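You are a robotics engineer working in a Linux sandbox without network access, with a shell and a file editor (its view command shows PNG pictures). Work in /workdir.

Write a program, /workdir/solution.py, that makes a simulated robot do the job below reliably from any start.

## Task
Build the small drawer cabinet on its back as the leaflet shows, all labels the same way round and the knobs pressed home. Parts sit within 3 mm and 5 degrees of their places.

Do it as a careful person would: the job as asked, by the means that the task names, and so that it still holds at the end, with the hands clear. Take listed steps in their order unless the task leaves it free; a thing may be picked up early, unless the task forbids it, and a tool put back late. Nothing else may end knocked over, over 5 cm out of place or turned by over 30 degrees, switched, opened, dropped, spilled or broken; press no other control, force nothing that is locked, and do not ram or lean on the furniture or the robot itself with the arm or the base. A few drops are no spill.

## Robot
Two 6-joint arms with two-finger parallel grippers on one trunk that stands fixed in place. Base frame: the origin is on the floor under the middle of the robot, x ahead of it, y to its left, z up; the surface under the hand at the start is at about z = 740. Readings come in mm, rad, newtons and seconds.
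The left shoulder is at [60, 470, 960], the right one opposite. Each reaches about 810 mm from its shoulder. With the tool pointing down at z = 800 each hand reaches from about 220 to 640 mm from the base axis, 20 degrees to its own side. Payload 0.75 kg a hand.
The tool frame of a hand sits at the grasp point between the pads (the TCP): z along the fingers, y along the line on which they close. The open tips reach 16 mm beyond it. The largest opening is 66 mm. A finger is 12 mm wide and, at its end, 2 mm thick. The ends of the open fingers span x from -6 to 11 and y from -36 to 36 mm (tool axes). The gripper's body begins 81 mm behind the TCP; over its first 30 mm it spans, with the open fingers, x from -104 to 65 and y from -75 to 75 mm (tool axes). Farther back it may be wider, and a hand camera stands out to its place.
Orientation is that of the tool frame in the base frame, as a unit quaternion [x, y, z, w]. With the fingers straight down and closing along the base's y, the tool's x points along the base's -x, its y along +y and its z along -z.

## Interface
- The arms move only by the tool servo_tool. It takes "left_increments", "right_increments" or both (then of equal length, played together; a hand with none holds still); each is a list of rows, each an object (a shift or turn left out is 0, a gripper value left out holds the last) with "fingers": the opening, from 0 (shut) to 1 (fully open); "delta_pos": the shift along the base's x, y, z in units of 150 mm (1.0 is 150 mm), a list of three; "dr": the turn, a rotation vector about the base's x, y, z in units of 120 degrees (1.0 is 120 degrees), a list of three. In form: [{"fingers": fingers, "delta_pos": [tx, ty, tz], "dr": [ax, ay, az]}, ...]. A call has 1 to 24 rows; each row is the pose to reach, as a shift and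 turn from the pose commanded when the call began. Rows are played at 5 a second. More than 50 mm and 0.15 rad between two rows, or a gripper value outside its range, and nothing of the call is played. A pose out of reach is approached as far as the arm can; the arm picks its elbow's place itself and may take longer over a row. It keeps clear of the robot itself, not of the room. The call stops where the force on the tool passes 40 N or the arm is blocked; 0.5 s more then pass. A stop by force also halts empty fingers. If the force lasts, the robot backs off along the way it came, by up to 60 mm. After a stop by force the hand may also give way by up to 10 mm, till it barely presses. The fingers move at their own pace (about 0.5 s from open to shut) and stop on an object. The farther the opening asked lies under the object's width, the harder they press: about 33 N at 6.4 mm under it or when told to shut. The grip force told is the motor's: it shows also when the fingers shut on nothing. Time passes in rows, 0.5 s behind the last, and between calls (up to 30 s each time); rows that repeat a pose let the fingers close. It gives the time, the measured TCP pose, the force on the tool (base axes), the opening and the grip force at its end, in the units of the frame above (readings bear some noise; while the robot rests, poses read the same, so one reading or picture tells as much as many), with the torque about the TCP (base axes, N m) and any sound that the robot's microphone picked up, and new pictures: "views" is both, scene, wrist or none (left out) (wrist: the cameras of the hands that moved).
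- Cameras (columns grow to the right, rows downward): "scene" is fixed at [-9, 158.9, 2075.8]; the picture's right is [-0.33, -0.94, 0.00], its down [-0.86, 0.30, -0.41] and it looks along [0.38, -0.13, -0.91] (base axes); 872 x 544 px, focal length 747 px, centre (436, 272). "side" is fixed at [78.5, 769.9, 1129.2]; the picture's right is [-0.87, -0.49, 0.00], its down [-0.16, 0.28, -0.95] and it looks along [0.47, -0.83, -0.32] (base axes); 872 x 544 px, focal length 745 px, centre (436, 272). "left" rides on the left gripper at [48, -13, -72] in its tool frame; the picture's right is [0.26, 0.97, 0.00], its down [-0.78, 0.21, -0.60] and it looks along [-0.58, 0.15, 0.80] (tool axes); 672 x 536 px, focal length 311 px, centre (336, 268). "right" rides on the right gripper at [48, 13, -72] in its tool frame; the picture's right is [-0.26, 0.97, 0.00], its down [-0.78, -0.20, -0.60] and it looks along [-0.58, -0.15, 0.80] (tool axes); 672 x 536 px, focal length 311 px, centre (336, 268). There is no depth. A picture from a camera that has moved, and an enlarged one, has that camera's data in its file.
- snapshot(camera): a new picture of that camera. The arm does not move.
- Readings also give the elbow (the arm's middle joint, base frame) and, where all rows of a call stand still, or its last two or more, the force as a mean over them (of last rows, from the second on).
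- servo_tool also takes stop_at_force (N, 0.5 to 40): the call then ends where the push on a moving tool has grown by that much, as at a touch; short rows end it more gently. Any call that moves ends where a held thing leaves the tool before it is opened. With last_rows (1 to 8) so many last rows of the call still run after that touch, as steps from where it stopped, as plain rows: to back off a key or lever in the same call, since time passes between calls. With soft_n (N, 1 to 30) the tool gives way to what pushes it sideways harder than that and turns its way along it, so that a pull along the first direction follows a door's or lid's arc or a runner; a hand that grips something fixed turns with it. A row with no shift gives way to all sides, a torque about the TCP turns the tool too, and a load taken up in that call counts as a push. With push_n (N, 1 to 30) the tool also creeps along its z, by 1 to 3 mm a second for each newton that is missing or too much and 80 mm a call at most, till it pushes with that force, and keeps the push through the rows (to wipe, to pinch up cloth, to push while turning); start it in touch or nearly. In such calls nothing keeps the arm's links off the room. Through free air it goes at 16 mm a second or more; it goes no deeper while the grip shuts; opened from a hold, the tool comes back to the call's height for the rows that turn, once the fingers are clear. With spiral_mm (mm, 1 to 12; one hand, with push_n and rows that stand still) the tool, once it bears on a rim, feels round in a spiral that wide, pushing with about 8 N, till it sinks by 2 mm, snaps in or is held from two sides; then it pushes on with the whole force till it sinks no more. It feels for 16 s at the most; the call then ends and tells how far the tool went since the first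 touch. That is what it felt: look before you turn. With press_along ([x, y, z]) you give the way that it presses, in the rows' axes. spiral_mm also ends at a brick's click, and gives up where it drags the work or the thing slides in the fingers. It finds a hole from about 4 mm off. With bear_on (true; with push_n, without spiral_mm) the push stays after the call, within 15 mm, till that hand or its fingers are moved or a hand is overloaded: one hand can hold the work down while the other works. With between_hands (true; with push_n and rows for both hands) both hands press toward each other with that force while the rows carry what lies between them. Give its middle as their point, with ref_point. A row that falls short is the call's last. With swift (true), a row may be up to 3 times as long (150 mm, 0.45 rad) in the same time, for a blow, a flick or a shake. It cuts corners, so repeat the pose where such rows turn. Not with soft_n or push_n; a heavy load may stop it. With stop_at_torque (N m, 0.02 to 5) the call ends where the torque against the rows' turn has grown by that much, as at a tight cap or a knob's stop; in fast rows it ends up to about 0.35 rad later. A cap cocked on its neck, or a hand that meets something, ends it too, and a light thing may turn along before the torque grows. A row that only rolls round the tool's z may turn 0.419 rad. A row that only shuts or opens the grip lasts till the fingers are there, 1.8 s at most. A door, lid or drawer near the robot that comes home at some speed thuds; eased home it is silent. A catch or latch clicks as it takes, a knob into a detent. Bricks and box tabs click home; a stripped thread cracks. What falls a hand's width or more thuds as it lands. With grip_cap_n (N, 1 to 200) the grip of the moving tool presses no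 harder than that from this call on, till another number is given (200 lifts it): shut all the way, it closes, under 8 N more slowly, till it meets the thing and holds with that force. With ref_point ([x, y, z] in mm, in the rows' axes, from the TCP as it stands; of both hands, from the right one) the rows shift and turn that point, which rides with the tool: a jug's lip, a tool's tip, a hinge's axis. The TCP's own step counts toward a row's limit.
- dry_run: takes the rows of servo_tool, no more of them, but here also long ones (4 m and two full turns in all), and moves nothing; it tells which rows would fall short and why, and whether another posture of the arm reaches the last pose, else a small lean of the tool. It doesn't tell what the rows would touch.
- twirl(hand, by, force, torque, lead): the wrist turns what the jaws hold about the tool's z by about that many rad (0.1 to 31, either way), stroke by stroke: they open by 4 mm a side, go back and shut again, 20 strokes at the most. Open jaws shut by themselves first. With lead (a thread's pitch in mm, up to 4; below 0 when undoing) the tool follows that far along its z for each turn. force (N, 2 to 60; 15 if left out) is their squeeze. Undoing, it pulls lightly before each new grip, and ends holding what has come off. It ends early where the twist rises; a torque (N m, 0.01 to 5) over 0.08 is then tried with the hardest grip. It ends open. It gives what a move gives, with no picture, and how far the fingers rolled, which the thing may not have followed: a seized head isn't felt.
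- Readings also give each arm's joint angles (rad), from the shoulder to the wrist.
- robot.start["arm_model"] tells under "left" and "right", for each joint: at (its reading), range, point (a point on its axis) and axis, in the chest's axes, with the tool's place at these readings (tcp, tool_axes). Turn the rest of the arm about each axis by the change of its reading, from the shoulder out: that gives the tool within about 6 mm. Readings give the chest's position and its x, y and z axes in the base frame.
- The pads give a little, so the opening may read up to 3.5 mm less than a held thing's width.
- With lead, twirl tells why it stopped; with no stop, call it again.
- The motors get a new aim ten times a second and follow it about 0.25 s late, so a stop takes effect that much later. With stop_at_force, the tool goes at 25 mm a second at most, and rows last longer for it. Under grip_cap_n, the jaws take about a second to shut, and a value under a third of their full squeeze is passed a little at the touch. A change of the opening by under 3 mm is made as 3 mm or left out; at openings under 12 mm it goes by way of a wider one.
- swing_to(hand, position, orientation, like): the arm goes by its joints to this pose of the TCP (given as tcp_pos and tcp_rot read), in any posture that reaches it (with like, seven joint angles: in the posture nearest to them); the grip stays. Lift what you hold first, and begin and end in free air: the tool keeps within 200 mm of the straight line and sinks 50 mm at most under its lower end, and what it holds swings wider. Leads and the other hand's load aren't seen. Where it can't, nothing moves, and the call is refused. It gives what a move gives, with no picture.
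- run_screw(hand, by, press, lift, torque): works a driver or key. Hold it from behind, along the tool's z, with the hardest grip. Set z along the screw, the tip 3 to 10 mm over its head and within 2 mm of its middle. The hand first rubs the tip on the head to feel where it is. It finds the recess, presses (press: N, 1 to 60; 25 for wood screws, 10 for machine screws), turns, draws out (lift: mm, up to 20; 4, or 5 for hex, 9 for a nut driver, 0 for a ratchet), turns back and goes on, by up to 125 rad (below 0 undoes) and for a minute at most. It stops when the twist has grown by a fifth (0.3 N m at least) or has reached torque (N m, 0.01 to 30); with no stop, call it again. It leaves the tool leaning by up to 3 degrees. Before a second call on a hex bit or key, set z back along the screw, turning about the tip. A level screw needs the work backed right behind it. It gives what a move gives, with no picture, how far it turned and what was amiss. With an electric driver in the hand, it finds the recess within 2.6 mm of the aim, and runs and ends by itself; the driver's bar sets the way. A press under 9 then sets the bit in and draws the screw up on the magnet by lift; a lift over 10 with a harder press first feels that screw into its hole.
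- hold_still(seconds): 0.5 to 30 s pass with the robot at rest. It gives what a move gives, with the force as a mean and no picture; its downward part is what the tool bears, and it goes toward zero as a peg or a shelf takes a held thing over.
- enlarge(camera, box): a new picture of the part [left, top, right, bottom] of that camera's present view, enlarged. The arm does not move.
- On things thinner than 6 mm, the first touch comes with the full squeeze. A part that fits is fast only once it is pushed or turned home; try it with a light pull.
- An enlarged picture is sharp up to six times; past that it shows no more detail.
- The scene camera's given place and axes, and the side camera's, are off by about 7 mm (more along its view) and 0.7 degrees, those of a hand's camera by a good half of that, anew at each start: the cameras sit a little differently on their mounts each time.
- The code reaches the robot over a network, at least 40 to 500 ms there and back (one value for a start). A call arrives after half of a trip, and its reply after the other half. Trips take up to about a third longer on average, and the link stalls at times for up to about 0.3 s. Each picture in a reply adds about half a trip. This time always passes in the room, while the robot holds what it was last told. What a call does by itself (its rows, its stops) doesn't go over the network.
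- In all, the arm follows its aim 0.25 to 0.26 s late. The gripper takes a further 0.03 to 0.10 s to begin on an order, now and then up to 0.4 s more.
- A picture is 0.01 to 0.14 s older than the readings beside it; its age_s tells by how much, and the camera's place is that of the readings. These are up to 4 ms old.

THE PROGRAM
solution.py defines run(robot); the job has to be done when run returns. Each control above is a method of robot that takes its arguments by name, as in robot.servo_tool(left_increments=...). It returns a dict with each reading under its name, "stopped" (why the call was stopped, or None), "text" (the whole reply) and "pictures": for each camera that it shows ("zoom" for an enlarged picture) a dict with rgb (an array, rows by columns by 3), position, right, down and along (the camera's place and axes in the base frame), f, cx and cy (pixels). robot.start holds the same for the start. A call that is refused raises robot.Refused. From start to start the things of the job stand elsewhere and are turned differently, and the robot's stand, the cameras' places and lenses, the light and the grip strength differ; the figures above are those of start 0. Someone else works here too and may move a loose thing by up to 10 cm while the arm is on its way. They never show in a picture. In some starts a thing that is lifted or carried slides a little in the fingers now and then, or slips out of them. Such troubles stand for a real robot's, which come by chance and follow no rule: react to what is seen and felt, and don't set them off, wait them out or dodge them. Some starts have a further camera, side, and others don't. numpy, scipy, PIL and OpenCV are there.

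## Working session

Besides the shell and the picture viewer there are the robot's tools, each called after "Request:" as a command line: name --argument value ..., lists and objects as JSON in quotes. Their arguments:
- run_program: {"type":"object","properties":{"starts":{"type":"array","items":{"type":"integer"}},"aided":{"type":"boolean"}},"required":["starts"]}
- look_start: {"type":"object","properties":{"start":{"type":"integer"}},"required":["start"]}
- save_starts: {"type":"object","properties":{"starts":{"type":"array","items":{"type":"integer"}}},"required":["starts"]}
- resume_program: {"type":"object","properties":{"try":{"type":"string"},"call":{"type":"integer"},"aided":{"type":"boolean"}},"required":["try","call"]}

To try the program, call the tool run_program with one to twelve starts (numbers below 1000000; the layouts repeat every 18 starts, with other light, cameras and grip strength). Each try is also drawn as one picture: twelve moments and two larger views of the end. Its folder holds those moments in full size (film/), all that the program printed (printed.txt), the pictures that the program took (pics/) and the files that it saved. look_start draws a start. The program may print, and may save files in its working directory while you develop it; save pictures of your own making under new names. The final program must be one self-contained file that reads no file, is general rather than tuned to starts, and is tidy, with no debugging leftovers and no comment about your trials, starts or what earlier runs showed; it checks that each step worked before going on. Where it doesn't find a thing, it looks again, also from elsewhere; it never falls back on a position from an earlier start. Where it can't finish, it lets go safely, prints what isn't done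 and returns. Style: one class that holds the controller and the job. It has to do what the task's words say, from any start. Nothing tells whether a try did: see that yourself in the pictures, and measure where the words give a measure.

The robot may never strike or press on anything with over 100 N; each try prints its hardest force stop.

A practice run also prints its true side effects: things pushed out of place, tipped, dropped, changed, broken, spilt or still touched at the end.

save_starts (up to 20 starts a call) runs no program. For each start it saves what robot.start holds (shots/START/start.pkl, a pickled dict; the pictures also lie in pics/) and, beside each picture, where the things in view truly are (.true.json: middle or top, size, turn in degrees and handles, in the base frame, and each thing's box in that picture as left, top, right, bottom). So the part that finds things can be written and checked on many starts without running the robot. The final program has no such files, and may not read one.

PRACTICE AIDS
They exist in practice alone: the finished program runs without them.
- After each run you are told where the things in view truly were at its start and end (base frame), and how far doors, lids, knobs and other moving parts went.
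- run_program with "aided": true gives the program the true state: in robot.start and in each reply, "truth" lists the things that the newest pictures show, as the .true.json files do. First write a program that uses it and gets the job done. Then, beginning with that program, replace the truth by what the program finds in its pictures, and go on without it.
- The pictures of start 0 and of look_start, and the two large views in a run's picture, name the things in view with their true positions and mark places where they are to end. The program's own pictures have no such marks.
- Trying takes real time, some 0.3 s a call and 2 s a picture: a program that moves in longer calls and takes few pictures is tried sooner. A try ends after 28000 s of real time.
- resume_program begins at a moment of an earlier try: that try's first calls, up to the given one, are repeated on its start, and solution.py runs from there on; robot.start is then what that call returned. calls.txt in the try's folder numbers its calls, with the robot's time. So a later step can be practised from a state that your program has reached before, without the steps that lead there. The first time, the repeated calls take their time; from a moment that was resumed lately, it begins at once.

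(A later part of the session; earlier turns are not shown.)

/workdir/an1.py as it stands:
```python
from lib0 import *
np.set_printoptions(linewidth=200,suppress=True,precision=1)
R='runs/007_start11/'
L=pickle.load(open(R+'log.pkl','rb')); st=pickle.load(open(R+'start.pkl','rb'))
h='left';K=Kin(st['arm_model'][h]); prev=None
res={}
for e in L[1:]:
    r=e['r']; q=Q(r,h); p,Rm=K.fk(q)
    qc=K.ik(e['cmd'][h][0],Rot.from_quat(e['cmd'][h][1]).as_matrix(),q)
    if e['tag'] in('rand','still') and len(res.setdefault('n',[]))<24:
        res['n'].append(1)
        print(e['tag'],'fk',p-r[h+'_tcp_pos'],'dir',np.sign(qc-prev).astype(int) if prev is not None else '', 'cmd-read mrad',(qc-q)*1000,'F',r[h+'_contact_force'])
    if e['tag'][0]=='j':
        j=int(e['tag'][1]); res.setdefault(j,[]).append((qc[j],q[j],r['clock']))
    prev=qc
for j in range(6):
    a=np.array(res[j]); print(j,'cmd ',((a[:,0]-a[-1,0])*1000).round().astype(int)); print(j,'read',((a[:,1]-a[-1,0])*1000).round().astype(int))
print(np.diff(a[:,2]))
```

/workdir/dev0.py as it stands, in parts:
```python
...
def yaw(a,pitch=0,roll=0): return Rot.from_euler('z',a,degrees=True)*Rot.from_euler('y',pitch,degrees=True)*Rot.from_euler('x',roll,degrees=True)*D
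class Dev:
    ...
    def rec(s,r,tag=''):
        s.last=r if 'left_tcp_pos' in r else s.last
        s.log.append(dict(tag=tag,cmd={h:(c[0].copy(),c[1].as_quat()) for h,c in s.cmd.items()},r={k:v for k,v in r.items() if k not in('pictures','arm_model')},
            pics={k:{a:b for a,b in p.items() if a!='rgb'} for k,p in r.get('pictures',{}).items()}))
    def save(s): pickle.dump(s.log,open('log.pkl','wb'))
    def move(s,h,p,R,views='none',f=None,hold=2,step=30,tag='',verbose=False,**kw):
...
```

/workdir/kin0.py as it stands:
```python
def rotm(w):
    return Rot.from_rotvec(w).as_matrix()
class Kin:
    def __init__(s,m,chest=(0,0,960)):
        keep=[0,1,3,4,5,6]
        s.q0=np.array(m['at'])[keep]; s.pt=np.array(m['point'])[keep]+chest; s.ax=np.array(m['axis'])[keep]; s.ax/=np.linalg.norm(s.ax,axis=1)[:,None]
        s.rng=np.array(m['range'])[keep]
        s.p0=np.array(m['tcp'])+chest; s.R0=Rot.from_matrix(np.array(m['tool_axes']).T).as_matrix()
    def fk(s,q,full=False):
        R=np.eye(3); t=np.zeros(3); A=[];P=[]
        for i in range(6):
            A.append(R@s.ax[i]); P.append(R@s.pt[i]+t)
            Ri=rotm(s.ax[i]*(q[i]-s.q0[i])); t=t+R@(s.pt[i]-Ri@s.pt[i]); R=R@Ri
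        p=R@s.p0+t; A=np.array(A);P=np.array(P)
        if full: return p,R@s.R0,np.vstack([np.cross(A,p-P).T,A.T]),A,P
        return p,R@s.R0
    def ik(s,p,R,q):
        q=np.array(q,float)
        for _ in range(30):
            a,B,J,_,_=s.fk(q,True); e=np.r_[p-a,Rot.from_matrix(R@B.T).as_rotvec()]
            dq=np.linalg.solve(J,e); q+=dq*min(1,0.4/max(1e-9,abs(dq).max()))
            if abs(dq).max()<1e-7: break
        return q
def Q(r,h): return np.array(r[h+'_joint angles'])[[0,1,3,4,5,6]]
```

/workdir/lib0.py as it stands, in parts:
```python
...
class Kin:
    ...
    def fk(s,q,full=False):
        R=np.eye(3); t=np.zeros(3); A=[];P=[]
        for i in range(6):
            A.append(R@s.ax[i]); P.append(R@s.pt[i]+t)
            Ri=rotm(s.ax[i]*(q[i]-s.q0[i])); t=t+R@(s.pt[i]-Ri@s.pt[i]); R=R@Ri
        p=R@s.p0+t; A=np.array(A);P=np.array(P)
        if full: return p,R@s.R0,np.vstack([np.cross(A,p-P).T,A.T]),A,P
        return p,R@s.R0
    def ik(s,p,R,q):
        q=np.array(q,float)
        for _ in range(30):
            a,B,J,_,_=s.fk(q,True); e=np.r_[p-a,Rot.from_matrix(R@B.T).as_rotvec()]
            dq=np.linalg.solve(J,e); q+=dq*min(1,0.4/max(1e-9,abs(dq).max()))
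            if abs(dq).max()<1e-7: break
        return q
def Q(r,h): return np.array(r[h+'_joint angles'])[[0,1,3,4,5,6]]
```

```bash
cd /workdir; sed -i "s#e\['tag'\]\[0\]#e['tag'][:1]#" an1.py; python3 an1.py
```

```text
rand fk [0.3 0.1 0.1] dir [-1 -1  1 -1 -1 -1] cmd-read mrad [ 10.7 -12.8  28.3 -26.8 -33.1  13.6] F [6.3, -4.2, -0.4]
still fk [ 0.2  0.3 -0.4] dir [-1 -1  0 -1  0 -1] cmd-read mrad [ 10.7 -12.8  26.3 -25.8 -33.1  13.6] F [5.8, -2.2, 0.1]
rand fk [ 0.  -0.4  0.1] dir [-1  1 -1  1  1  1] cmd-read mrad [  5.   14.7   0.6 -10.6 -10.3   5.1] F [-5.8, 1.7, -2.8]
still fk [-0.1 -0.3  0.5] dir [ 1 -1  1 -1 -1 -1] cmd-read mrad [  5.   14.7   2.6 -10.6 -12.3   5.1] F [-5.4, 2.1, -2.2]
rand fk [ 0.2 -0.3  0.2] dir [ 1  1 -1  1  1  1] cmd-read mrad [ -0.8  15.  -19.7  -2.6   5.5   1.1] F [-9.1, 7.9, -2.2]
still fk [-0.1 -0.3  0.2] dir [-1 -1  1 -1 -1 -1] cmd-read mrad [ -0.8  14.  -16.7  -2.6   5.5   1.1] F [-9.2, 6.6, -1.9]
rand fk [-0.1 -0.3  0.4] dir [ 1 -1  1 -1 -1  1] cmd-read mrad [ -4.5 -13.8   8.9  11.7 -11.1   1.3] F [7.7, -8.4, 0.1]
still fk [-0.2 -0.2 -0.2] dir [ 1 -1  1 -1 -1  1] cmd-read mrad [ -4.5 -13.8   6.9  11.7 -11.1   1.3] F [6.6, -7.0, 1.5]
rand fk [ 0.2 -0.1  0. ] dir [ 1 -1  1  1 -1 -1] cmd-read mrad [  7.4 -16.1  21.7 -21.1 -27.   15.1] F [5.3, -6.5, 1.4]
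still fk [-0.1  0.1 -0.8] dir [ 1 -1  1 -1 -1  1] cmd-read mrad [  7.4 -16.1  19.7 -21.1 -27.   15.1] F [4.9, -6.5, 0.1]
rand fk [-0.1 -0.1  0. ] dir [-1  1  1  1  1  1] cmd-read mrad [-3.3 21.2 -9.   5.6 -6.1 -2.2] F [-6.5, 1.1, -1.9]
still fk [ 0.2 -0.   0.1] dir [ 1  1 -1  0  0  1] cmd-read mrad [-3.3 19.2 -5.   5.6 -8.1 -2.2] F [-6.5, 1.1, -2.0]
rand fk [ 0.2  0.5 -0.2] dir [ 1  1 -1 -1  1  1] cmd-read mrad [-6.  13.9 -4.9  9.6 -6.3 -9.2] F [-4.6, 3.7, -1.7]
still fk [0.4 0.3 0.3] dir [ 1  1 -1 -1  1  1] cmd-read mrad [-6.  13.9 -2.9  9.6 -6.3 -9.2] F [-3.6, 3.4, -0.9]
rand fk [-0.4  0.2 -0.8] dir [ 1  1 -1 -1  1 -1] cmd-read mrad [  2.7  10.4 -11.2  -0.1   1.1  -3.2] F [-8.5, 6.4, -2.7]
still fk [-0.2  0.1 -0.3] dir [ 0 -1 -1  1  1  0] cmd-read mrad [ 2.7 10.4 -9.2 -0.1  1.1 -3.2] F [-8.0, 5.6, -2.6]
rand fk [-0.2  0.3  0.1] dir [-1 -1  1 -1  1 -1] cmd-read mrad [  7.9 -43.7  51.5 -26.2 -48.3   4. ] F [11.3, -7.6, 1.6]
still fk [-0.1 -0.   0.4] dir [ 0 -1  1 -1 -1  1] cmd-read mrad [  7.9 -41.7  49.5 -26.2 -46.3   4. ] F [10.8, -7.4, 1.6]
rand fk [-0.1  0.2  0.5] dir [-1  1  1  1 -1  1] cmd-read mrad [  2.2 -10.7  -1.7  -3.2  -2.6  -2.7] F [10.9, -0.9, -0.3]
still fk [-0.1  0.3 -0.4] dir [ 1 -1  1  1 -1 -1] cmd-read mrad [  2.2 -10.7  -3.7  -3.2  -0.6  -2.7] F [10.3, -1.5, -0.7]
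rand fk [-0.2 -0.2 -0.3] dir [ 1 -1  1 -1 -1  1] cmd-read mrad [ -0.5   1.1   3.5  -8.3 -10.5   5.1] F [6.0, -2.8, -1.0]
still fk [ 0.  -0.3  0.3] dir [-1  1  1  0 -1 -1] cmd-read mrad [ -0.5   3.1   3.5  -8.3 -10.5   5.1] F [6.6, -2.6, -1.0]
rand fk [-0.1 -0.1 -0. ] dir [ 1  1 -1  1  1 -1] cmd-read mrad [ 1.3 11.3 -3.6 -2.1 -2.9  3.4] F [-6.3, 6.0, -1.9]
still fk [-0.1  0.  -0.6] dir [ 1  1  1 -1 -1  1] cmd-read mrad [ 1.3  9.3 -0.6 -2.1 -4.9  3.4] F [-4.8, 5.3, -1.6]
0 cmd  [  3   6   9  12  15  18  21  24  21  18  15  12   9   6   3   0  -3  -6  -9 -12  -9  -6  -3   0]
0 read [ -1   0   4   9  11  16  20  21  21  21  20  16  11   9   6   4   0  -3  -6 -10 -10 -10  -5  -3]
1 cmd  [  3   6   9  12  15  18  21  24  21  18  15  12   9   6   3   0  -3  -6  -9 -12  -9  -6  -3   0]
1 read [-8 -8 -8 -5 -5 -3  6  7  7  7  9  9  7  7  7  7  7  7  6  4  4  4  2  2]
2 cmd  [  4   8  12  16  20  24  28  32  28  24  20  16  12   8   4   0  -4  -8 -12 -16 -12  -8  -4   0]
2 read [16 19 19 24 31 35 37 40 40 40 37 35 21 21 19 16 10 10  2  2  0  2  3  3]
3 cmd  [  8  16  24  32  40  48  56  64  56  48  40  32  24  16   8   0  -8 -16 -24 -32 -24 -16  -8   0]
3 read [  8  18  22  30  41  44  55  57  57  53  48  36  30  18  18   6  -6  -6 -17 -29 -25 -22  -8  -1]
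4 cmd  [  8  16  24  32  40  48  56  64  56  48  40  32  24  16   8   0  -8 -16 -24 -32 -24 -16  -8   0]
4 read [ -2  15  19  20  29  50  55  57  59  57  43  38  19  17   3   5  -4 -13 -22 -30 -30 -27  -9  -8]
5 cmd  [  8  16  24  32  40  48  56  64  56  48  40  32  24  16   8   0  -8 -16 -24 -32 -24 -16  -8   0]
5 read [  3   8  12  29  33  49  52  61  61  52  43  35  28  24   8   1  -5 -12 -23 -26 -26 -21 -16  -4]
[1.2 1.1 1.  1.3 1.3 1.1 1.  1.1 1.  1.2 1.1 1.1 1.1 1.1 1.1 1.1 1.2 1.1 1.1 1.1 1.1 1.1 1.2]
```

```bash
cd /workdir; cat > an2.py <<'EOF'
from lib0 import *
np.set_printoptions(linewidth=220,suppress=True,precision=1)
R='runs/007_start11/'
L=pickle.load(open(R+'log.pkl','rb')); st=pickle.load(open(R+'start.pkl','rb'))
h='left';K=Kin(st['arm_model'][h]); 
allq=np.array([Q(e['r'],h) for e in L if 'left_tcp_pos' in e['r']])
step=2*np.pi/4096
print('quantisation check',[np.abs((allq[:,j]/step-np.round(allq[:,j]/step))*step).max().round(5) for j in range(6)])
print([np.unique(np.round(np.diff(np.unique(allq[:,j]))*1000))[:5] for j in range(6)])
for st_ in (0.0015339,0.001745,0.002,0.0025):
    print(st_,[abs(np.exp(2j*np.pi*allq[:,j]/st_).mean()).round(2) for j in range(6)])
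s=np.linspace(0.0012,0.004,20000)
for j in range(6):
    u=np.unique(allq[:,j]); a=np.abs(np.exp(2j*np.pi*u[:,None]/s).mean(0)); print(j,s[a.argmax()],a.max())
for e in L[1:]:
    r=e['r']
    if e['tag'] in('j1','j2'):
        q=Q(r,h);p,Rm,J,_,_=K.fk(q,True)
        qc=K.ik(e['cmd'][h][0],Rot.from_quat(e['cmd'][h][1]).as_matrix(),q)
        tau=J.T@np.r_[np.array(r[h+'_contact_force'])/1000,r[h+'_torque']]
        print(e['tag'],e['cmd'][h][0],np.array(r[h+'_tcp_pos']),(qc-q)*1000,np.round(tau*10,1))
EOF
python3 an2.py
```

```text
quantisation check [np.float64(0.00075), np.float64(0.00075), np.float64(0.00076), np.float64(0.00077), np.float64(0.00077), np.float64(0.00074)]
[array([1., 2., 3., 4., 5.]), array([1., 2., 3., 4., 5.]), array([1., 2., 3., 4., 5.]), array([1., 2., 3., 4., 5.]), array([1., 2., 3., 4., 5.]), array([1., 2., 3., 4., 5.])]
0.0015339 [np.float64(0.39), np.float64(0.19), np.float64(0.17), np.float64(0.29), np.float64(0.11), np.float64(0.18)]
0.001745 [np.float64(0.56), np.float64(0.71), np.float64(0.47), np.float64(0.57), np.float64(0.51), np.float64(0.4)]
0.002 [np.float64(0.35), np.float64(0.36), np.float64(0.01), np.float64(0.23), np.float64(0.1), np.float64(0.04)]
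0.0025 [np.float64(0.43), np.float64(0.42), np.float64(0.25), np.float64(0.3), np.float64(0.22), np.float64(0.31)]
0 0.0017451872593629682 0.6136296159800464
1 0.002341617080854043 0.6294392583900533
2 0.002342037101855093 0.5835440133432013
3 0.0023411970598529925 0.6024933494280181
4 0.002342177108855443 0.6232281711062585
5 0.002341477073853693 0.5032342774417619
j1 [369.9  50.1 928.4] [370.   51.1 932.1] [ 0.9 11.1 -7.1  0.6  2.  -0.1] [-1.  -8.  -9.5 -0.5 -3.5 -0.2]
j1 [369.9  50.2 926.9] [370.2  50.7 931.8] [ 0.9 14.1 -9.1  0.6  6.  -0.1] [ -3.6 -14.5 -16.9  -2.   -7.   -0. ]
j1 [369.8  50.2 925.3] [370.   51.1 931. ] [  0.9  17.1 -10.1  -1.4   6.   -0.1] [ 1.3 -8.2 -2.1 -0.5  1.5 -0.2]
j1 [369.8  50.3 923.7] [369.8  51.3 929.4] [  0.9  17.1 -10.1  -1.4   6.   -0.1] [-8.6 -5.5  1.8 -3.5  4.9 -0.2]
j1 [369.7  50.4 922.2] [369.9  51.2 929.1] [  0.9  20.1 -10.1  -1.4   8.   -0.1] [-0.3 -8.  -3.2 -0.7  2.4 -0.2]
j1 [369.6  50.5 920.6] [369.5  50.6 928.1] [  0.9  21.1 -12.1  -2.4   9.   -0.1] [ -0.9 -11.3 -10.6  -1.1  -3.3  -0.3]
j1 [369.6  50.6 919. ] [368.6  52.3 922.9] [  0.9  15.1 -14.1  -2.4   4.   -0.1] [ 0.5  5.1 18.2  0.4 12.6  0.3]
j1 [369.5  50.7 917.5] [368.4  52.4 922.3] [  0.9  17.1 -14.1  -2.4   4.   -0.1] [ 1.2  2.8 20.1  0.6 16.7  0.1]
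j1 [369.6  50.6 919. ] [368.2  52.7 922.2] [  0.9  14.1 -12.1  -2.4   1.   -0.1] [ 1.1  9.7 27.5  0.1 18.9 -0.2]
j1 [369.6  50.5 920.6] [368.1  52.9 922.3] [  0.9  11.1 -12.1  -2.4  -1.   -0.1] [-1.6  8.  21.4 -0.8 14.  -0.4]
j1 [369.7  50.4 922.2] [369.   51.7 922.4] [  0.9   6.1 -12.1  -2.4   6.   -0.1] [  3.6  -4.9 -11.2   2.4  -7.1  -0. ]
j1 [369.8  50.3 923.7] [369.   51.8 922.3] [  0.9   3.1 -12.1  -2.4   6.   -0.1] [-3.6 -1.6 -7.2 -0.5 -6.4  0.1]
j1 [369.8  50.2 925.3] [368.4  52.2 922.3] [  0.9   2.1 -12.1  -2.4   2.   -0.1] [-3.2  2.6  5.2 -0.6  2.3 -0. ]
j1 [369.9  50.2 926.9] [368.4  52.2 922.6] [  0.9  -0.9 -12.1  -2.4   2.   -0.1] [ 4.   4.1  7.3  2.   3.5 -0.2]
j1 [369.9  50.1 928.4] [368.6  52.  922.8] [  0.9  -3.9 -10.1  -2.4   2.   -0.1] [ -0.2  -0.5 -12.8  -0.2 -10.2   0. ]
j1 [370.  50. 930.] [368.6  52.  923.3] [  0.9  -6.9 -10.1  -2.4   2.   -0.1] [ 1.5  8.2  0.8 -0.4 -3.9 -0.5]
j1 [370.1  49.9 931.6] [368.5  52.  923.6] [  0.9  -9.9 -10.1  -2.4   2.   -0.1] [ 0.7  7.6 -3.6 -0.1 -8.1  0.1]
j1 [370.1  49.9 933.1] [369.5  50.6 924.4] [  0.9 -12.9  -7.1  -2.4   6.   -1.1] [ -1.1  -8.  -33.6   0.3 -25.3   0.3]
j1 [370.1  49.8 934.7] [369.6  50.7 924.9] [  0.9 -14.9  -9.1  -2.4   6.   -1.1] [  1.1   1.9 -18.4   0.9 -18.6   0.1]
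j1 [370.2  49.7 936.3] [368.8  51.7 925.6] [  0.9 -15.9  -9.1  -2.4  -1.   -1.1] [-0.5 19.5  4.5 -0.1 -7.2 -0. ]
j1 [370.1  49.8 934.7] [368.9  51.6 926.1] [  0.9 -12.9  -7.1  -2.4  -1.   -1.1] [ 1.7  7.9 -2.4  1.1 -6.1 -0.1]
j1 [370.1  49.9 933.1] [369.6  50.6 925.9] [ 0.9 -9.9 -9.1 -2.4  6.  -1.1] [ -0.6  -7.8 -31.   -0.2 -22.9  -0.1]
j1 [370.1  49.9 931.6] [369.3  51.1 926. ] [ 0.9 -4.9 -9.1 -2.4  4.  -1.1] [-4.3  9.2 -1.4 -1.2 -6.9 -0.1]
j1 [370.  50. 930.] [369.3  51.  926.2] [ 0.9 -1.9 -9.1 -2.4  4.  -1.1] [-3.7  4.8 -5.  -0.8 -6.5  0.1]
j2 [369.4  50.8 928.8] [368.9  51.5 924. ] [  0.9  -1.9 -12.1  -2.4   9.   -1.1] [ -1.5  -8.6 -30.2  -0.2 -21.9   0.2]
j2 [368.9  51.5 927.6] [368.1  51.9 923.6] [  0.9  -1.9 -11.1  -4.4   9.   -1.1] [ 1.   0.4 -9.  -0.4 -9.1 -0.3]
j2 [368.3  52.3 926.4] [368.2  53.3 923.4] [ 0.9 -1.9 -7.1 -1.4  6.  -1.1] [-2.7  1.2 -7.6 -0.5 -8.5  0.1]
j2 [367.7  53.1 925.3] [367.4  53.9 921.8] [ 0.9 -1.9 -8.1 -1.4  8.  -1.1] [ -2.9  -0.1 -13.7  -1.5 -12.1   0. ]
j2 [367.1  53.9 924.1] [366.3  54.7 919.8] [  0.9  -1.9 -11.1  -2.4   9.   -1.1] [  1.   -9.2 -26.4  -0.1 -17.5  -0.1]
j2 [366.6  54.7 922.9] [365.4  54.9 918.9] [  0.9   0.1 -11.1  -6.4   9.   -1.1] [  3.1  -5.7 -25.3   0.8 -19.    0.1]
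j2 [366.   55.4 921.8] [365.8  56.1 918.9] [ 0.9  0.1 -9.1 -1.4  8.  -1.1] [ 1.1  3.5 -6.1  1.4 -8.4  0.1]
j2 [365.4  56.2 920.6] [364.5  57.7 918. ] [ 0.9  0.1 -8.1 -1.4  2.  -1.1] [ 1.9  7.6  3.9  0.7 -1.5  0.1]
j2 [366.   55.4 921.8] [365.1  57.1 918.2] [  0.9   0.1 -12.1  -1.4   6.   -1.1] [ -3.4  -3.6 -19.6  -2.2 -14.3  -0.3]
j2 [366.6  54.7 922.9] [365.1  57.  918.3] [  0.9   0.1 -16.1  -1.4   6.   -1.1] [ 1.   4.3 -4.2 -0.5 -6.4 -0.6]
j2 [367.1  53.9 924.1] [365.1  57.  919.7] [  0.9   1.1 -17.1  -1.4   1.   -1.1] [-2.9 13.9 17.5 -1.5  7.2 -0.1]
j2 [367.7  53.1 925.3] [365.3  56.8 920. ] [  0.9   1.1 -19.1  -1.4   1.   -1.1] [ 2.1 17.3 18.6  0.2  8.2 -0.3]
j2 [368.3  52.3 926.4] [366.7  54.8 924.3] [ 0.9  1.1 -9.1 -1.4 -3.  -1.1] [ 3.   8.2 14.6  0.4  8.8 -0.2]
j2 [368.9  51.5 927.6] [367.6  53.4 924.2] [  0.9   1.1 -13.1  -1.4   4.   -1.1] [  1.4  -1.3 -11.3   0.2  -8.5  -0.1]
j2 [369.4  50.8 928.8] [367.7  53.1 925.1] [  0.9   1.1 -15.1  -1.4   2.   -1.1] [ 0.9 12.2 17.5 -0.6  8.5 -0.3]
j2 [370.  50. 930.] [368.3  52.7 925.9] [  0.9   1.1 -16.1  -1.4   2.   -1.1] [-1.5 11.6 15.4 -1.2  8.4  0. ]
j2 [370.6  49.2 931.2] [368.9  51.5 927.8] [  0.9   1.1 -14.1  -1.4   2.   -1.1] [-4.5 11.8 17.2 -2.5  8.3 -0.1]
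j2 [371.1  48.5 932.4] [369.1  51.2 928.1] [  0.9   1.1 -18.1  -1.4   2.   -1.1] [-3.8  5.7 11.2 -2.   8.1 -0.3]
j2 [371.7  47.7 933.6] [370.1  50.2 930.7] [  0.9   1.1 -14.1  -1.4   2.   -1.1] [-0.5 14.3 20.7 -0.8 10.7 -0.1]
j2 [372.2  47.  934.8] [370.4  49.8 931. ] [  0.9   1.1 -18.1  -1.4   2.   -1.1] [-0.5 12.8 16.2 -0.5  8.8  0.1]
j2 [371.7  47.7 933.6] [371.   48.4 930.9] [  0.9   1.1 -12.1  -1.4  11.   -1.1] [ -1.6 -10.2 -22.2  -0.8 -13.9  -0. ]
j2 [371.1  48.5 932.4] [370.1  49.5 931. ] [  0.9   3.1 -10.1  -1.4   2.   -1.1] [ 4.7 -0.7 -5.6  2.1 -5.  -0.1]
j2 [370.6  49.2 931.2] [370.3  49.7 930.3] [ 0.9  3.1 -7.1 -1.4  6.  -1.1] [  4.2  -8.6 -21.3   1.4 -13.9   0.2]
j2 [370.  50. 930.] [370.1  49.9 930.1] [ 0.9  3.1 -3.1 -1.4  6.  -1.1] [ -3.8  -3.  -10.1  -1.5  -8.1   0.2]
```

```bash
cd /workdir
cat dev0.py kin0.py > solution.py; cat >> solution.py <<'EOF'
def run(robot):
    d=Dev(robot); rng=np.random.default_rng(1)
    pickle.dump({k:v for k,v in robot.start.items() if k!='pictures'},open('start.pkl','wb'))
    imgs={}
    def keep(r):
        for c,p in r['pictures'].items(): imgs[len(d.log)-1,c]=p['rgb'].astype(np.uint8)
    T=robot.start['truth']; B=[np.array(t['centre']) for t in T if 'board' in t['name']][0]
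    d.move('right',[300,-480,1000],D)
    for h,sg in (('left',1),('right',-1)):
        S=np.array([60,470*sg,960])
        d.move(h,[350,100*sg,960],D)
        i=0
        while i<22:
            p=np.array([rng.uniform(280,480),rng.uniform(-60,200)*sg,rng.uniform(900,1030)])
            v=B-p; az=np.degrees(np.arctan2(v[1],v[0]))+rng.uniform(-40,40)
            R=yaw(az,rng.uniform(-20,30),rng.uniform(-15,15))
            if np.linalg.norm(p-200*R.as_matrix()[:,2]-S)>580 or abs(az)>110: continue
            c=p+R.apply([48,-13*sg,-72]); a=R.apply([-.58,.15*sg,.8]); u=(B-c)/np.linalg.norm(B-c)
            if a@u<0.9 or R.inv().apply(u)[0]<-0.6: continue
            i+=1
            keep(d.move(h,p,R,tag='rand',views='wrist',hold=1))
        if h=='left':
            base=np.array([400,50,900.]); R=yaw(-20,-10)
            keep(d.move(h,base,R,tag='base',views='wrist'))
            for ax in (0,1,2):
                for k in [1,2,3,4,5,4,3,2,1,0]:
                    p=base.copy(); p[ax]+=k
                    keep(d.move(h,p,R,hold=0,tag=f's{ax}',views='wrist'))
        d.move(h,[330,80*sg,960],yaw(0))
        for f in (1,0.7,0.4,0.2,0.0):
            keep(d.move(h,[330,80*sg,960],yaw(0),f=f,hold=4,tag='fing',views='wrist'))
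        d.move(h,[300,480*sg,1000],D,f=1)
    keep(d.move(h,[300,480*sg,1000],D,f=1,views='scene',tag='scene'))
    r=robot.snapshot(camera='side'); d.rec(r,'side'); keep(r)
    d.save(); pickle.dump(imgs,open('imgs.pkl','wb'))
EOF
```

```text
(no output)
```

Request:
run_program --starts '[3]' --aided true

```text
start 3: the program ran to its end; ended at 165 s after 94 calls; force stops 0; side effects: none; picture: runs/008_start3/film.png
truly, at the start (base frame, mm): grooved back board middle [396.0, 12.0, 746.0], turned -86.0 degrees; housed side panel middle [429.0, 348.0, 796.0], turned 3.0 degrees; housed side panel middle [437.0, 205.0, 796.0], turned 3.0 degrees; slotted panel middle [435.0, 241.0, 792.0], turned 3.0 degrees; short upright middle [431.0, 312.0, 792.0], turned 3.0 degrees; plain panel middle [427.0, 384.0, 792.0], turned 3.0 degrees; plain panel middle [433.0, 276.0, 792.0], turned 3.0 degrees; plain panel middle [439.0, 169.0, 792.0], turned 3.0 degrees; red drawer box middle [496.0, -295.0, 796.0], turned 0.0 degrees; yellow drawer box middle [356.0, -193.0, 796.0], turned -100.0 degrees; green drawer box middle [374.0, -295.0, 796.0], turned 0.0 degrees; blue drawer box middle [513.0, -227.0, 796.0], turned 179.0 degrees; wide drawer box middle [439.0, -411.0, 796.0], turned 137.0 degrees; wooden knob middle [282.0, -195.0, 758.0], turned 90.0 degrees; wooden knob middle [282.0, -245.0, 758.0], turned 90.0 degrees; wooden knob middle [282.0, -295.0, 758.0], turned 90.0 degrees
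truly, at the end (base frame, mm): grooved back board middle [396.0, 12.0, 746.0], turned -86.0 degrees; housed side panel middle [429.0, 348.0, 796.0], turned 3.0 degrees; housed side panel middle [437.0, 205.0, 796.0], turned 3.0 degrees; slotted panel middle [435.0, 241.0, 792.0], turned 3.0 degrees; short upright middle [431.0, 312.0, 792.0], turned 3.0 degrees; plain panel middle [427.0, 384.0, 792.0], turned 3.0 degrees; plain panel middle [433.0, 276.0, 792.0], turned 3.0 degrees; plain panel middle [439.0, 169.0, 792.0], turned 3.0 degrees; red drawer box middle [496.0, -295.0, 796.0], turned 0.0 degrees; yellow drawer box middle [356.0, -193.0, 796.0], turned -100.0 degrees; green drawer box middle [374.0, -295.0, 796.0], turned 0.0 degrees; blue drawer box middle [513.0, -227.0, 796.0], turned 179.0 degrees; wide drawer box middle [439.0, -411.0, 796.0], turned 137.0 degrees; wooden knob middle [282.0, -195.0, 758.0], turned 90.0 degrees; wooden knob middle [282.0, -245.0, 758.0], turned 90.0 degrees; wooden knob middle [282.0, -295.0, 758.0], turned 90.0 degrees
```

```bash
cd /workdir; cat > vis0.py <<'EOF'
import numpy as np, cv2, pickle
from scipy.spatial.transform import Rotation as Rot
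def pose(R=None,p=None):
    T=np.eye(4)
    if R is not None: T[:3,:3]=R
    if p is not None: T[:3,3]=p
    return T
def inv(T): return pose(T[:3,:3].T,-T[:3,:3].T@T[:3,3])
def rotv(w): return cv2.Rodrigues(np.array(w,float))[0]
def logr(R): return Rot.from_matrix(R).as_rotvec()
def twist(x): return pose(rotv(x[3:]),x[:3])
def untwist(T): return np.r_[T[:3,3],logr(T[:3,:3])]
def apply(T,P): return np.asarray(P,float)@T[:3,:3].T+T[:3,3]
def flat(x,y,z,a): return pose(rotv([0,0,a]),[x,y,z])
class View:
    def __init__(s,pic,rgb=None):
        s.rgb=np.asarray(pic['rgb'] if rgb is None else rgb)
        s.img=cv2.GaussianBlur(s.rgb.astype(np.float32),(0,0),0.7)
        s.f,s.cx,s.cy=pic['f'],pic['cx']-0.5,pic['cy']-0.5
        s.told=pose(Rot.from_matrix(np.array([pic['right'],pic['down'],pic['along']]).T).as_matrix(),pic['position'])
        s.T=s.told.copy(); s.mask=None
    def pix(s,C): return C[...,:2]/np.maximum(C[...,2:],1e-3)*s.f+[s.cx,s.cy]
    def project(s,P): return s.pix(apply(inv(s.T),P))
    def ray(s,uv):
        uv=np.asarray(uv,float); return np.concatenate([(uv-[s.cx,s.cy])/s.f,np.ones(uv.shape[:-1]+(1,))],-1)@s.T[:3,:3].T
    def onz(s,uv,z):
        d=s.ray(uv); return s.T[:3,3]+d*((z-s.T[2,3])/d[...,2:])
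class Shape:
    """boxes (lo,hi) hide; edges (a,b,inward or None)"""
    def __init__(s,boxes,edges,step=4):
        s.boxes=np.array(boxes,float); s.edges=edges
        P=[];Tn=[];In=[];Id=[]
        for k,(a,b,i) in enumerate(edges):
            a=np.array(a,float);b=np.array(b,float);L=np.linalg.norm(b-a); n=max(2,int(L/step))
            t=(np.arange(n)+0.5)/n; m=min(1.0,L/4)/L; t=m+t*(1-2*m)
            P.append(a+t[:,None]*(b-a));Tn+= [(b-a)/L]*n; In+=[np.zeros(3) if i is None else np.array(i,float)]*n; Id+=[k]*n
        s.P=np.vstack(P);s.Tn=np.array(Tn);s.In=np.array(In);s.Id=np.array(Id)
def rect(x0,x1,y0,y1,z,sg):
    f=lambda v:None if sg==0 else np.array(v)*sg
    return [((x0,y0,z),(x1,y0,z),f((0,1,0))),((x0,y1,z),(x1,y1,z),f((0,-1,0))),((x0,y0,z),(x0,y1,z),f((1,0,0))),((x1,y0,z),(x1,y1,z),f((-1,0,0)))]
def posts(xs,ys,z0,z1): return [((x,y,z0),(x,y,z1),None) for x in xs for y in ys]
def hidden(eye,P,bodies):
    out=np.zeros(len(P),bool)
    for sh,T in bodies:
        Ti=inv(T); o=apply(Ti,eye); d=apply(Ti,P)-o; d[np.abs(d)<1e-9]=1e-9
        a=(sh.boxes[:,0]+0.12-o)[:,None]/d; b=(sh.boxes[:,1]-0.12-o)[:,None]/d
        lo=np.minimum(a,b).max(2); hi=np.maximum(a,b).min(2)
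        out|=((lo<hi)&(lo<1)&(hi>0)).any(0)
    return out
def samples(view,sh,T,bodies,reach):
    P=apply(T,sh.P); Ci=inv(view.T); C=apply(Ci,P); uv=view.pix(C); H,W=view.rgb.shape[:2]
    ok=(C[:,2]>10)&(uv[:,0]>3)&(uv[:,0]<W-4)&(uv[:,1]>3)&(uv[:,1]<H-4)
    ok[ok]=~hidden(view.T[:3,3],P[ok],bodies)
    if view.mask is not None: ok[ok]=view.mask[uv[ok,1].astype(int),uv[ok,0].astype(int)]==0
    idx=np.nonzero(ok)[0]; C=C[idx]; uv=uv[idx]; Rc=(Ci@T)[:3,:3]
    if len(idx)==0: return None
    t=view.pix(C+0.1*sh.Tn[idx]@Rc.T)-uv; t/=np.linalg.norm(t,axis=1)[:,None]+1e-12
    n=t[:,::-1]*[1,-1]; sg=np.sign(((view.pix(C+0.1*sh.In[idx]@Rc.T)-uv)*n).sum(1))
    k=np.arange(-reach-1,reach+2)
    prof=0
    for o in (-1.5,0,1.5):
        g=(uv[:,None]+k[None,:,None]*n[:,None]+o*t[:,None]).astype(np.float32)
        prof=prof+cv2.remap(view.img,g[...,0],g[...,1],cv2.INTER_LINEAR,borderMode=cv2.BORDER_REPLICATE)/3
    d=(prof[:,2:]-prof[:,:-2])/2
    G=np.where(sg[:,None]!=0,np.maximum(d.mean(2)*sg[:,None],0),np.sqrt((d**2).mean(2)))
    pk=np.zeros(G.shape,bool); pk[:,1:-1]=(G[:,1:-1]>=G[:,:-2])&(G[:,1:-1]>G[:,2:])&(G[:,1:-1]>3)
    den=np.roll(G,1,1)-2*G+np.roll(G,-1,1); off=k[1:-1]+np.where(pk,0.5*(np.roll(G,1,1)-np.roll(G,-1,1))/np.minimum(den,-1e-6),0)
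    strength=np.where(pk,G/(G+10),0)
    K=G.shape[1]; ar=np.arange(K)
    le=np.maximum.accumulate(np.where(pk,ar,-999),1); ri=np.minimum.accumulate(np.where(pk,ar,999)[:,::-1],1)[:,::-1]
    near=np.clip(np.where(ar-le<=ri-ar,le,ri),0,K-1)
    dC=np.c_[n*view.f/C[:,2:],-(n*C[:,:2]).sum(1)*view.f/C[:,2]**2]
    return dict(idx=idx,C=C,uv=uv,n=n,dC=dC,Rc=Rc,off=np.take_along_axis(off,near,1),w=np.take_along_axis(strength,near,1),reach=reach)
def solve(J,off,w,reach,info,x0,starts,widths):
    X=starts.copy(); N=np.arange(len(J))
    for c in widths:
        d=X@J.T; k=np.clip(np.rint(d).astype(int)+reach,0,2*reach)
        r=off[N,k]-d; ww=w[N,k]*np.maximum(0,1-(r/c)**2)**2/(c*c/4+0.25)
        A=np.einsum('hn,ni,nj->hij',ww,J,J,optimize=True)+info
        X=X+np.linalg.solve(A,((ww*r)@J+(x0-X)@info)[...,None])[...,0]
    d=X@J.T; k=np.clip(np.rint(d).astype(int)+reach,0,2*reach); r=off[N,k]-d
    sc=(w[N,k]*np.maximum(0,1-(r/c)**2)).sum(1)-0.5*np.einsum('hi,ij,hj->h',X-x0,info,X-x0)
    b=sc.argmax(); return X[b],A[b],r[b],w[N,k[b]],sc[b]
rng=np.random.default_rng(0)
def fitcam(view,bodies,sig=(6,0.04),reach=40):
    T0=view.T.copy(); info=np.diag([1/sig[0]**2]*3+[1/sig[1]**2]*3)
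    for it,(rc,nh,widths) in enumerate([(reach,300,(12,8,6,4,3,3)),(10,40,(4,3,2,2)),(4,1,(2,1.5,1.5)),(4,1,(1.5,1.5))]):
        S=[samples(view,sh,T,bodies,rc) for sh,T in bodies]; ss=[s for s in S if s]
        J=np.vstack([-np.c_[s['dC'],np.cross(s['C'],s['dC'])] for s in ss]); x0=untwist(inv(view.T)@T0)
        st=rng.normal(size=(nh,6))*np.repeat(sig,3)*(1 if it==0 else 0.2); st[0]=0
        x,A,r,w,sc=solve(J,np.vstack([s['off'] for s in ss]),np.vstack([s['w'] for s in ss]),rc,info,x0,st,widths)
        view.T=view.T@twist(x)
    return S,r,w,A
def draw(view,bodies,scale=1):
    im=cv2.resize(view.rgb.astype(np.uint8),None,fx=scale,fy=scale,interpolation=cv2.INTER_CUBIC)
    for sh,T in bodies:
        s=samples(view,sh,T,bodies,3)
        if s:
            for p in s['uv']: cv2.circle(im,(int(((p[0]+.5)*scale-.5)*16),int(((p[1]+.5)*scale-.5)*16)),16,(255,0,255),-1,cv2.LINE_AA,4)
    return im
def save(name,ims,nc=2):
    h=max(i.shape[0] for i in ims);w=max(i.shape[1] for i in ims); W=np.zeros((h*((len(ims)+nc-1)//nc),w*nc,3),np.uint8)
    for k,i in enumerate(ims): W[(k//nc)*h:(k//nc)*h+i.shape[0],(k%nc)*w:(k%nc)*w+i.shape[1]]=i
    cv2.imwrite(name,W[...,::-1])
def board(gx=94.5,gw=10,gl=180,gd=8):
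    e=rect(-111,111,-99,99,12,1)
    for s in(-1,1): e+=rect(s*gx-gw/2,s*gx+gw/2,-gl/2,gl/2,12,-1)
    return Shape([[(-111,-99,0),(111,99,12)]],e)
EOF
cat > an3.py <<'EOF'
from vis0 import *
np.set_printoptions(linewidth=220,suppress=True,precision=2)
R='runs/008_start3/'
L=pickle.load(open(R+'log.pkl','rb')); I=pickle.load(open(R+'imgs.pkl','rb'))
TB=flat(396,12,740,np.radians(-86)); B=board()
ims=[];offs=[]
for (i,c),rgb in I.items():
    e=L[i]
    if e['tag']!='rand': continue
    v=View(e['pics'][c],rgb)
    v.mask=cv2.dilate((rgb.max(2)<75).astype(np.uint8)*((rgb.max(2).astype(int)-rgb.min(2))<14).astype(np.uint8),np.ones((1,1)))*0
    S,r,w,A=fitcam(v,[(B,TB)])
    x=untwist(inv(v.told)@v.T); ok=(abs(r)<1.5)&(w>0.3)
    print(i,c,x[:3],np.degrees(x[3:]),ok.sum(),len(r),np.sqrt((r[ok]**2).mean()).round(2))
    ims.append(draw(v,[(B,TB)]))
save('v/a.png',[cv2.resize(i,None,fx=.6,fy=.6,interpolation=cv2.INTER_AREA) for i in ims[::4]],4)
EOF
time python3 an3.py
```

```text
2 left [ 3.19  0.91 -8.69] [-0.49 -2.67  0.64] 290 396 0.52
3 left [ 2.07  0.25 -9.37] [-1.12 -2.26  0.74] 393 396 0.54
4 left [ 4.05 -2.33 -8.08] [-0.32 -3.48  1.13] 379 396 0.43
5 left [ 3.76  0.95 -7.94] [ 0.78 -2.89  0.98] 297 396 0.44
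6 left [ 2.52 -0.91 -8.48] [-1.61 -2.59  1.67] 374 396 0.48
7 left [ 6.02 -0.12 -8.68] [ 1.16 -2.76  1.3 ] 347 396 0.56
8 left [ 1.62  0.34 -8.59] [ 1.26 -2.32  2.25] 277 396 0.47
9 left [ 2.07  0.45 -9.08] [ 0.28 -2.29  0.64] 300 396 0.49
10 left [ 3.32  0.4  -9.12] [ 0.83 -2.27  0.93] 325 396 0.54
11 left [ 5.81  5.72 -8.27] [ 1.9  -1.69  1.91] 349 396 0.46
12 left [ 1.62  1.52 -8.56] [-1.42 -2.    1.08] 315 391 0.4
13 left [ 2.63  1.51 -8.82] [ 1.05 -2.09  0.88] 366 396 0.52
14 left [ 2.41  2.62 -8.98] [ 1.21 -2.22  1.01] 338 396 0.52
15 left [ 1.49  1.28 -7.94] [-1.41 -2.04  1.12] 359 396 0.45
16 left [ 2.13 -0.66 -8.85] [-0.05 -3.05  0.94] 349 396 0.44
17 left [ 1.2  -0.36 -8.4 ] [-0.5  -2.8   0.85] 358 396 0.5
18 left [ 5.12  1.45 -8.99] [ 1.41 -2.69  1.75] 320 396 0.48
19 left [  2.88   3.28 -10.02] [ 0.67 -2.96  0.73] 289 396 0.46
20 left [ 2.57 -0.07 -9.74] [ 0.29 -2.78  0.83] 304 396 0.47
21 left [ 3.1   0.47 -8.9 ] [ 1.06 -2.77  1.21] 327 396 0.5
22 left [ 1.83  1.25 -9.01] [ 0.29 -2.39  0.69] 354 396 0.5
23 left [ 1.41  0.62 -9.55] [-0.02 -2.93  0.78] 339 396 0.53
63 right [ 0.82  1.29 -2.67] [ 0.08 -0.46 -1.33] 336 392 0.59
64 right [ 0.52  2.52 -3.54] [ 0.57  0.56 -0.67] 300 396 0.45
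65 right [-1.17  1.21 -1.86] [-0.1  -0.14 -1.22] 355 396 0.51
66 right [-0.9   3.77 -1.9 ] [ 0.73  0.69 -0.45] 311 371 0.55
67 right [ 0.88  1.57 -2.39] [ 0.26 -0.33 -1.13] 329 396 0.5
68 right [ 0.58  1.64 -2.49] [ 0.34 -0.25 -1.13] 314 396 0.49
69 right [ 0.34  3.24 -2.71] [ 0.6   0.62 -0.6 ] 331 396 0.47
70 right [-0.55 -0.36 -2.12] [-0.2  -0.34 -1.36] 395 396 0.49
71 right [ 0.17  4.28 -2.21] [ 0.24  0.82 -0.48] 340 396 0.57
72 right [ 2.87  1.7  -2.23] [ 0.42 -0.25 -1.03] 320 395 0.53
73 right [-1.59  0.26 -1.62] [-0.21 -0.22 -1.17] 364 396 0.48
74 right [ 0.77  2.66 -4.06] [ 0.7   0.22 -0.89] 308 396 0.46
75 right [ 0.34  1.82 -1.32] [ 0.23 -0.07 -0.99] 354 396 0.45
76 right [ 3.38  2.15 -2.74] [ 0.41 -0.5  -1.41] 312 396 0.49
77 right [-2.06  3.07 -0.52] [-0.31 -0.17 -1.24] 362 387 0.53
78 right [ 2.04  3.14 -2.1 ] [ 0.51  0.02 -0.91] 364 387 0.57
79 right [ 1.2   3.84 -0.7 ] [ 0.44  0.15 -0.58] 365 396 0.54
80 right [ 0.46  4.2  -1.81] [ 0.72  0.16 -0.72] 346 396 0.56
81 right [ 2.07  3.4  -2.58] [ 0.64 -0.16 -0.95] 312 364 0.56
82 right [-2.27  1.11 -1.58] [-0.12 -0.2  -1.23] 340 393 0.54
83 right [ 1.76  0.45 -2.03] [ 0.13 -0.39 -1.23] 345 350 0.53
84 right [ 0.01  4.14 -1.68] [ 0.21  0.8  -0.44] 342 396 0.48
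real	0m2.750s
user	0m5.047s
sys	0m0.144s
```

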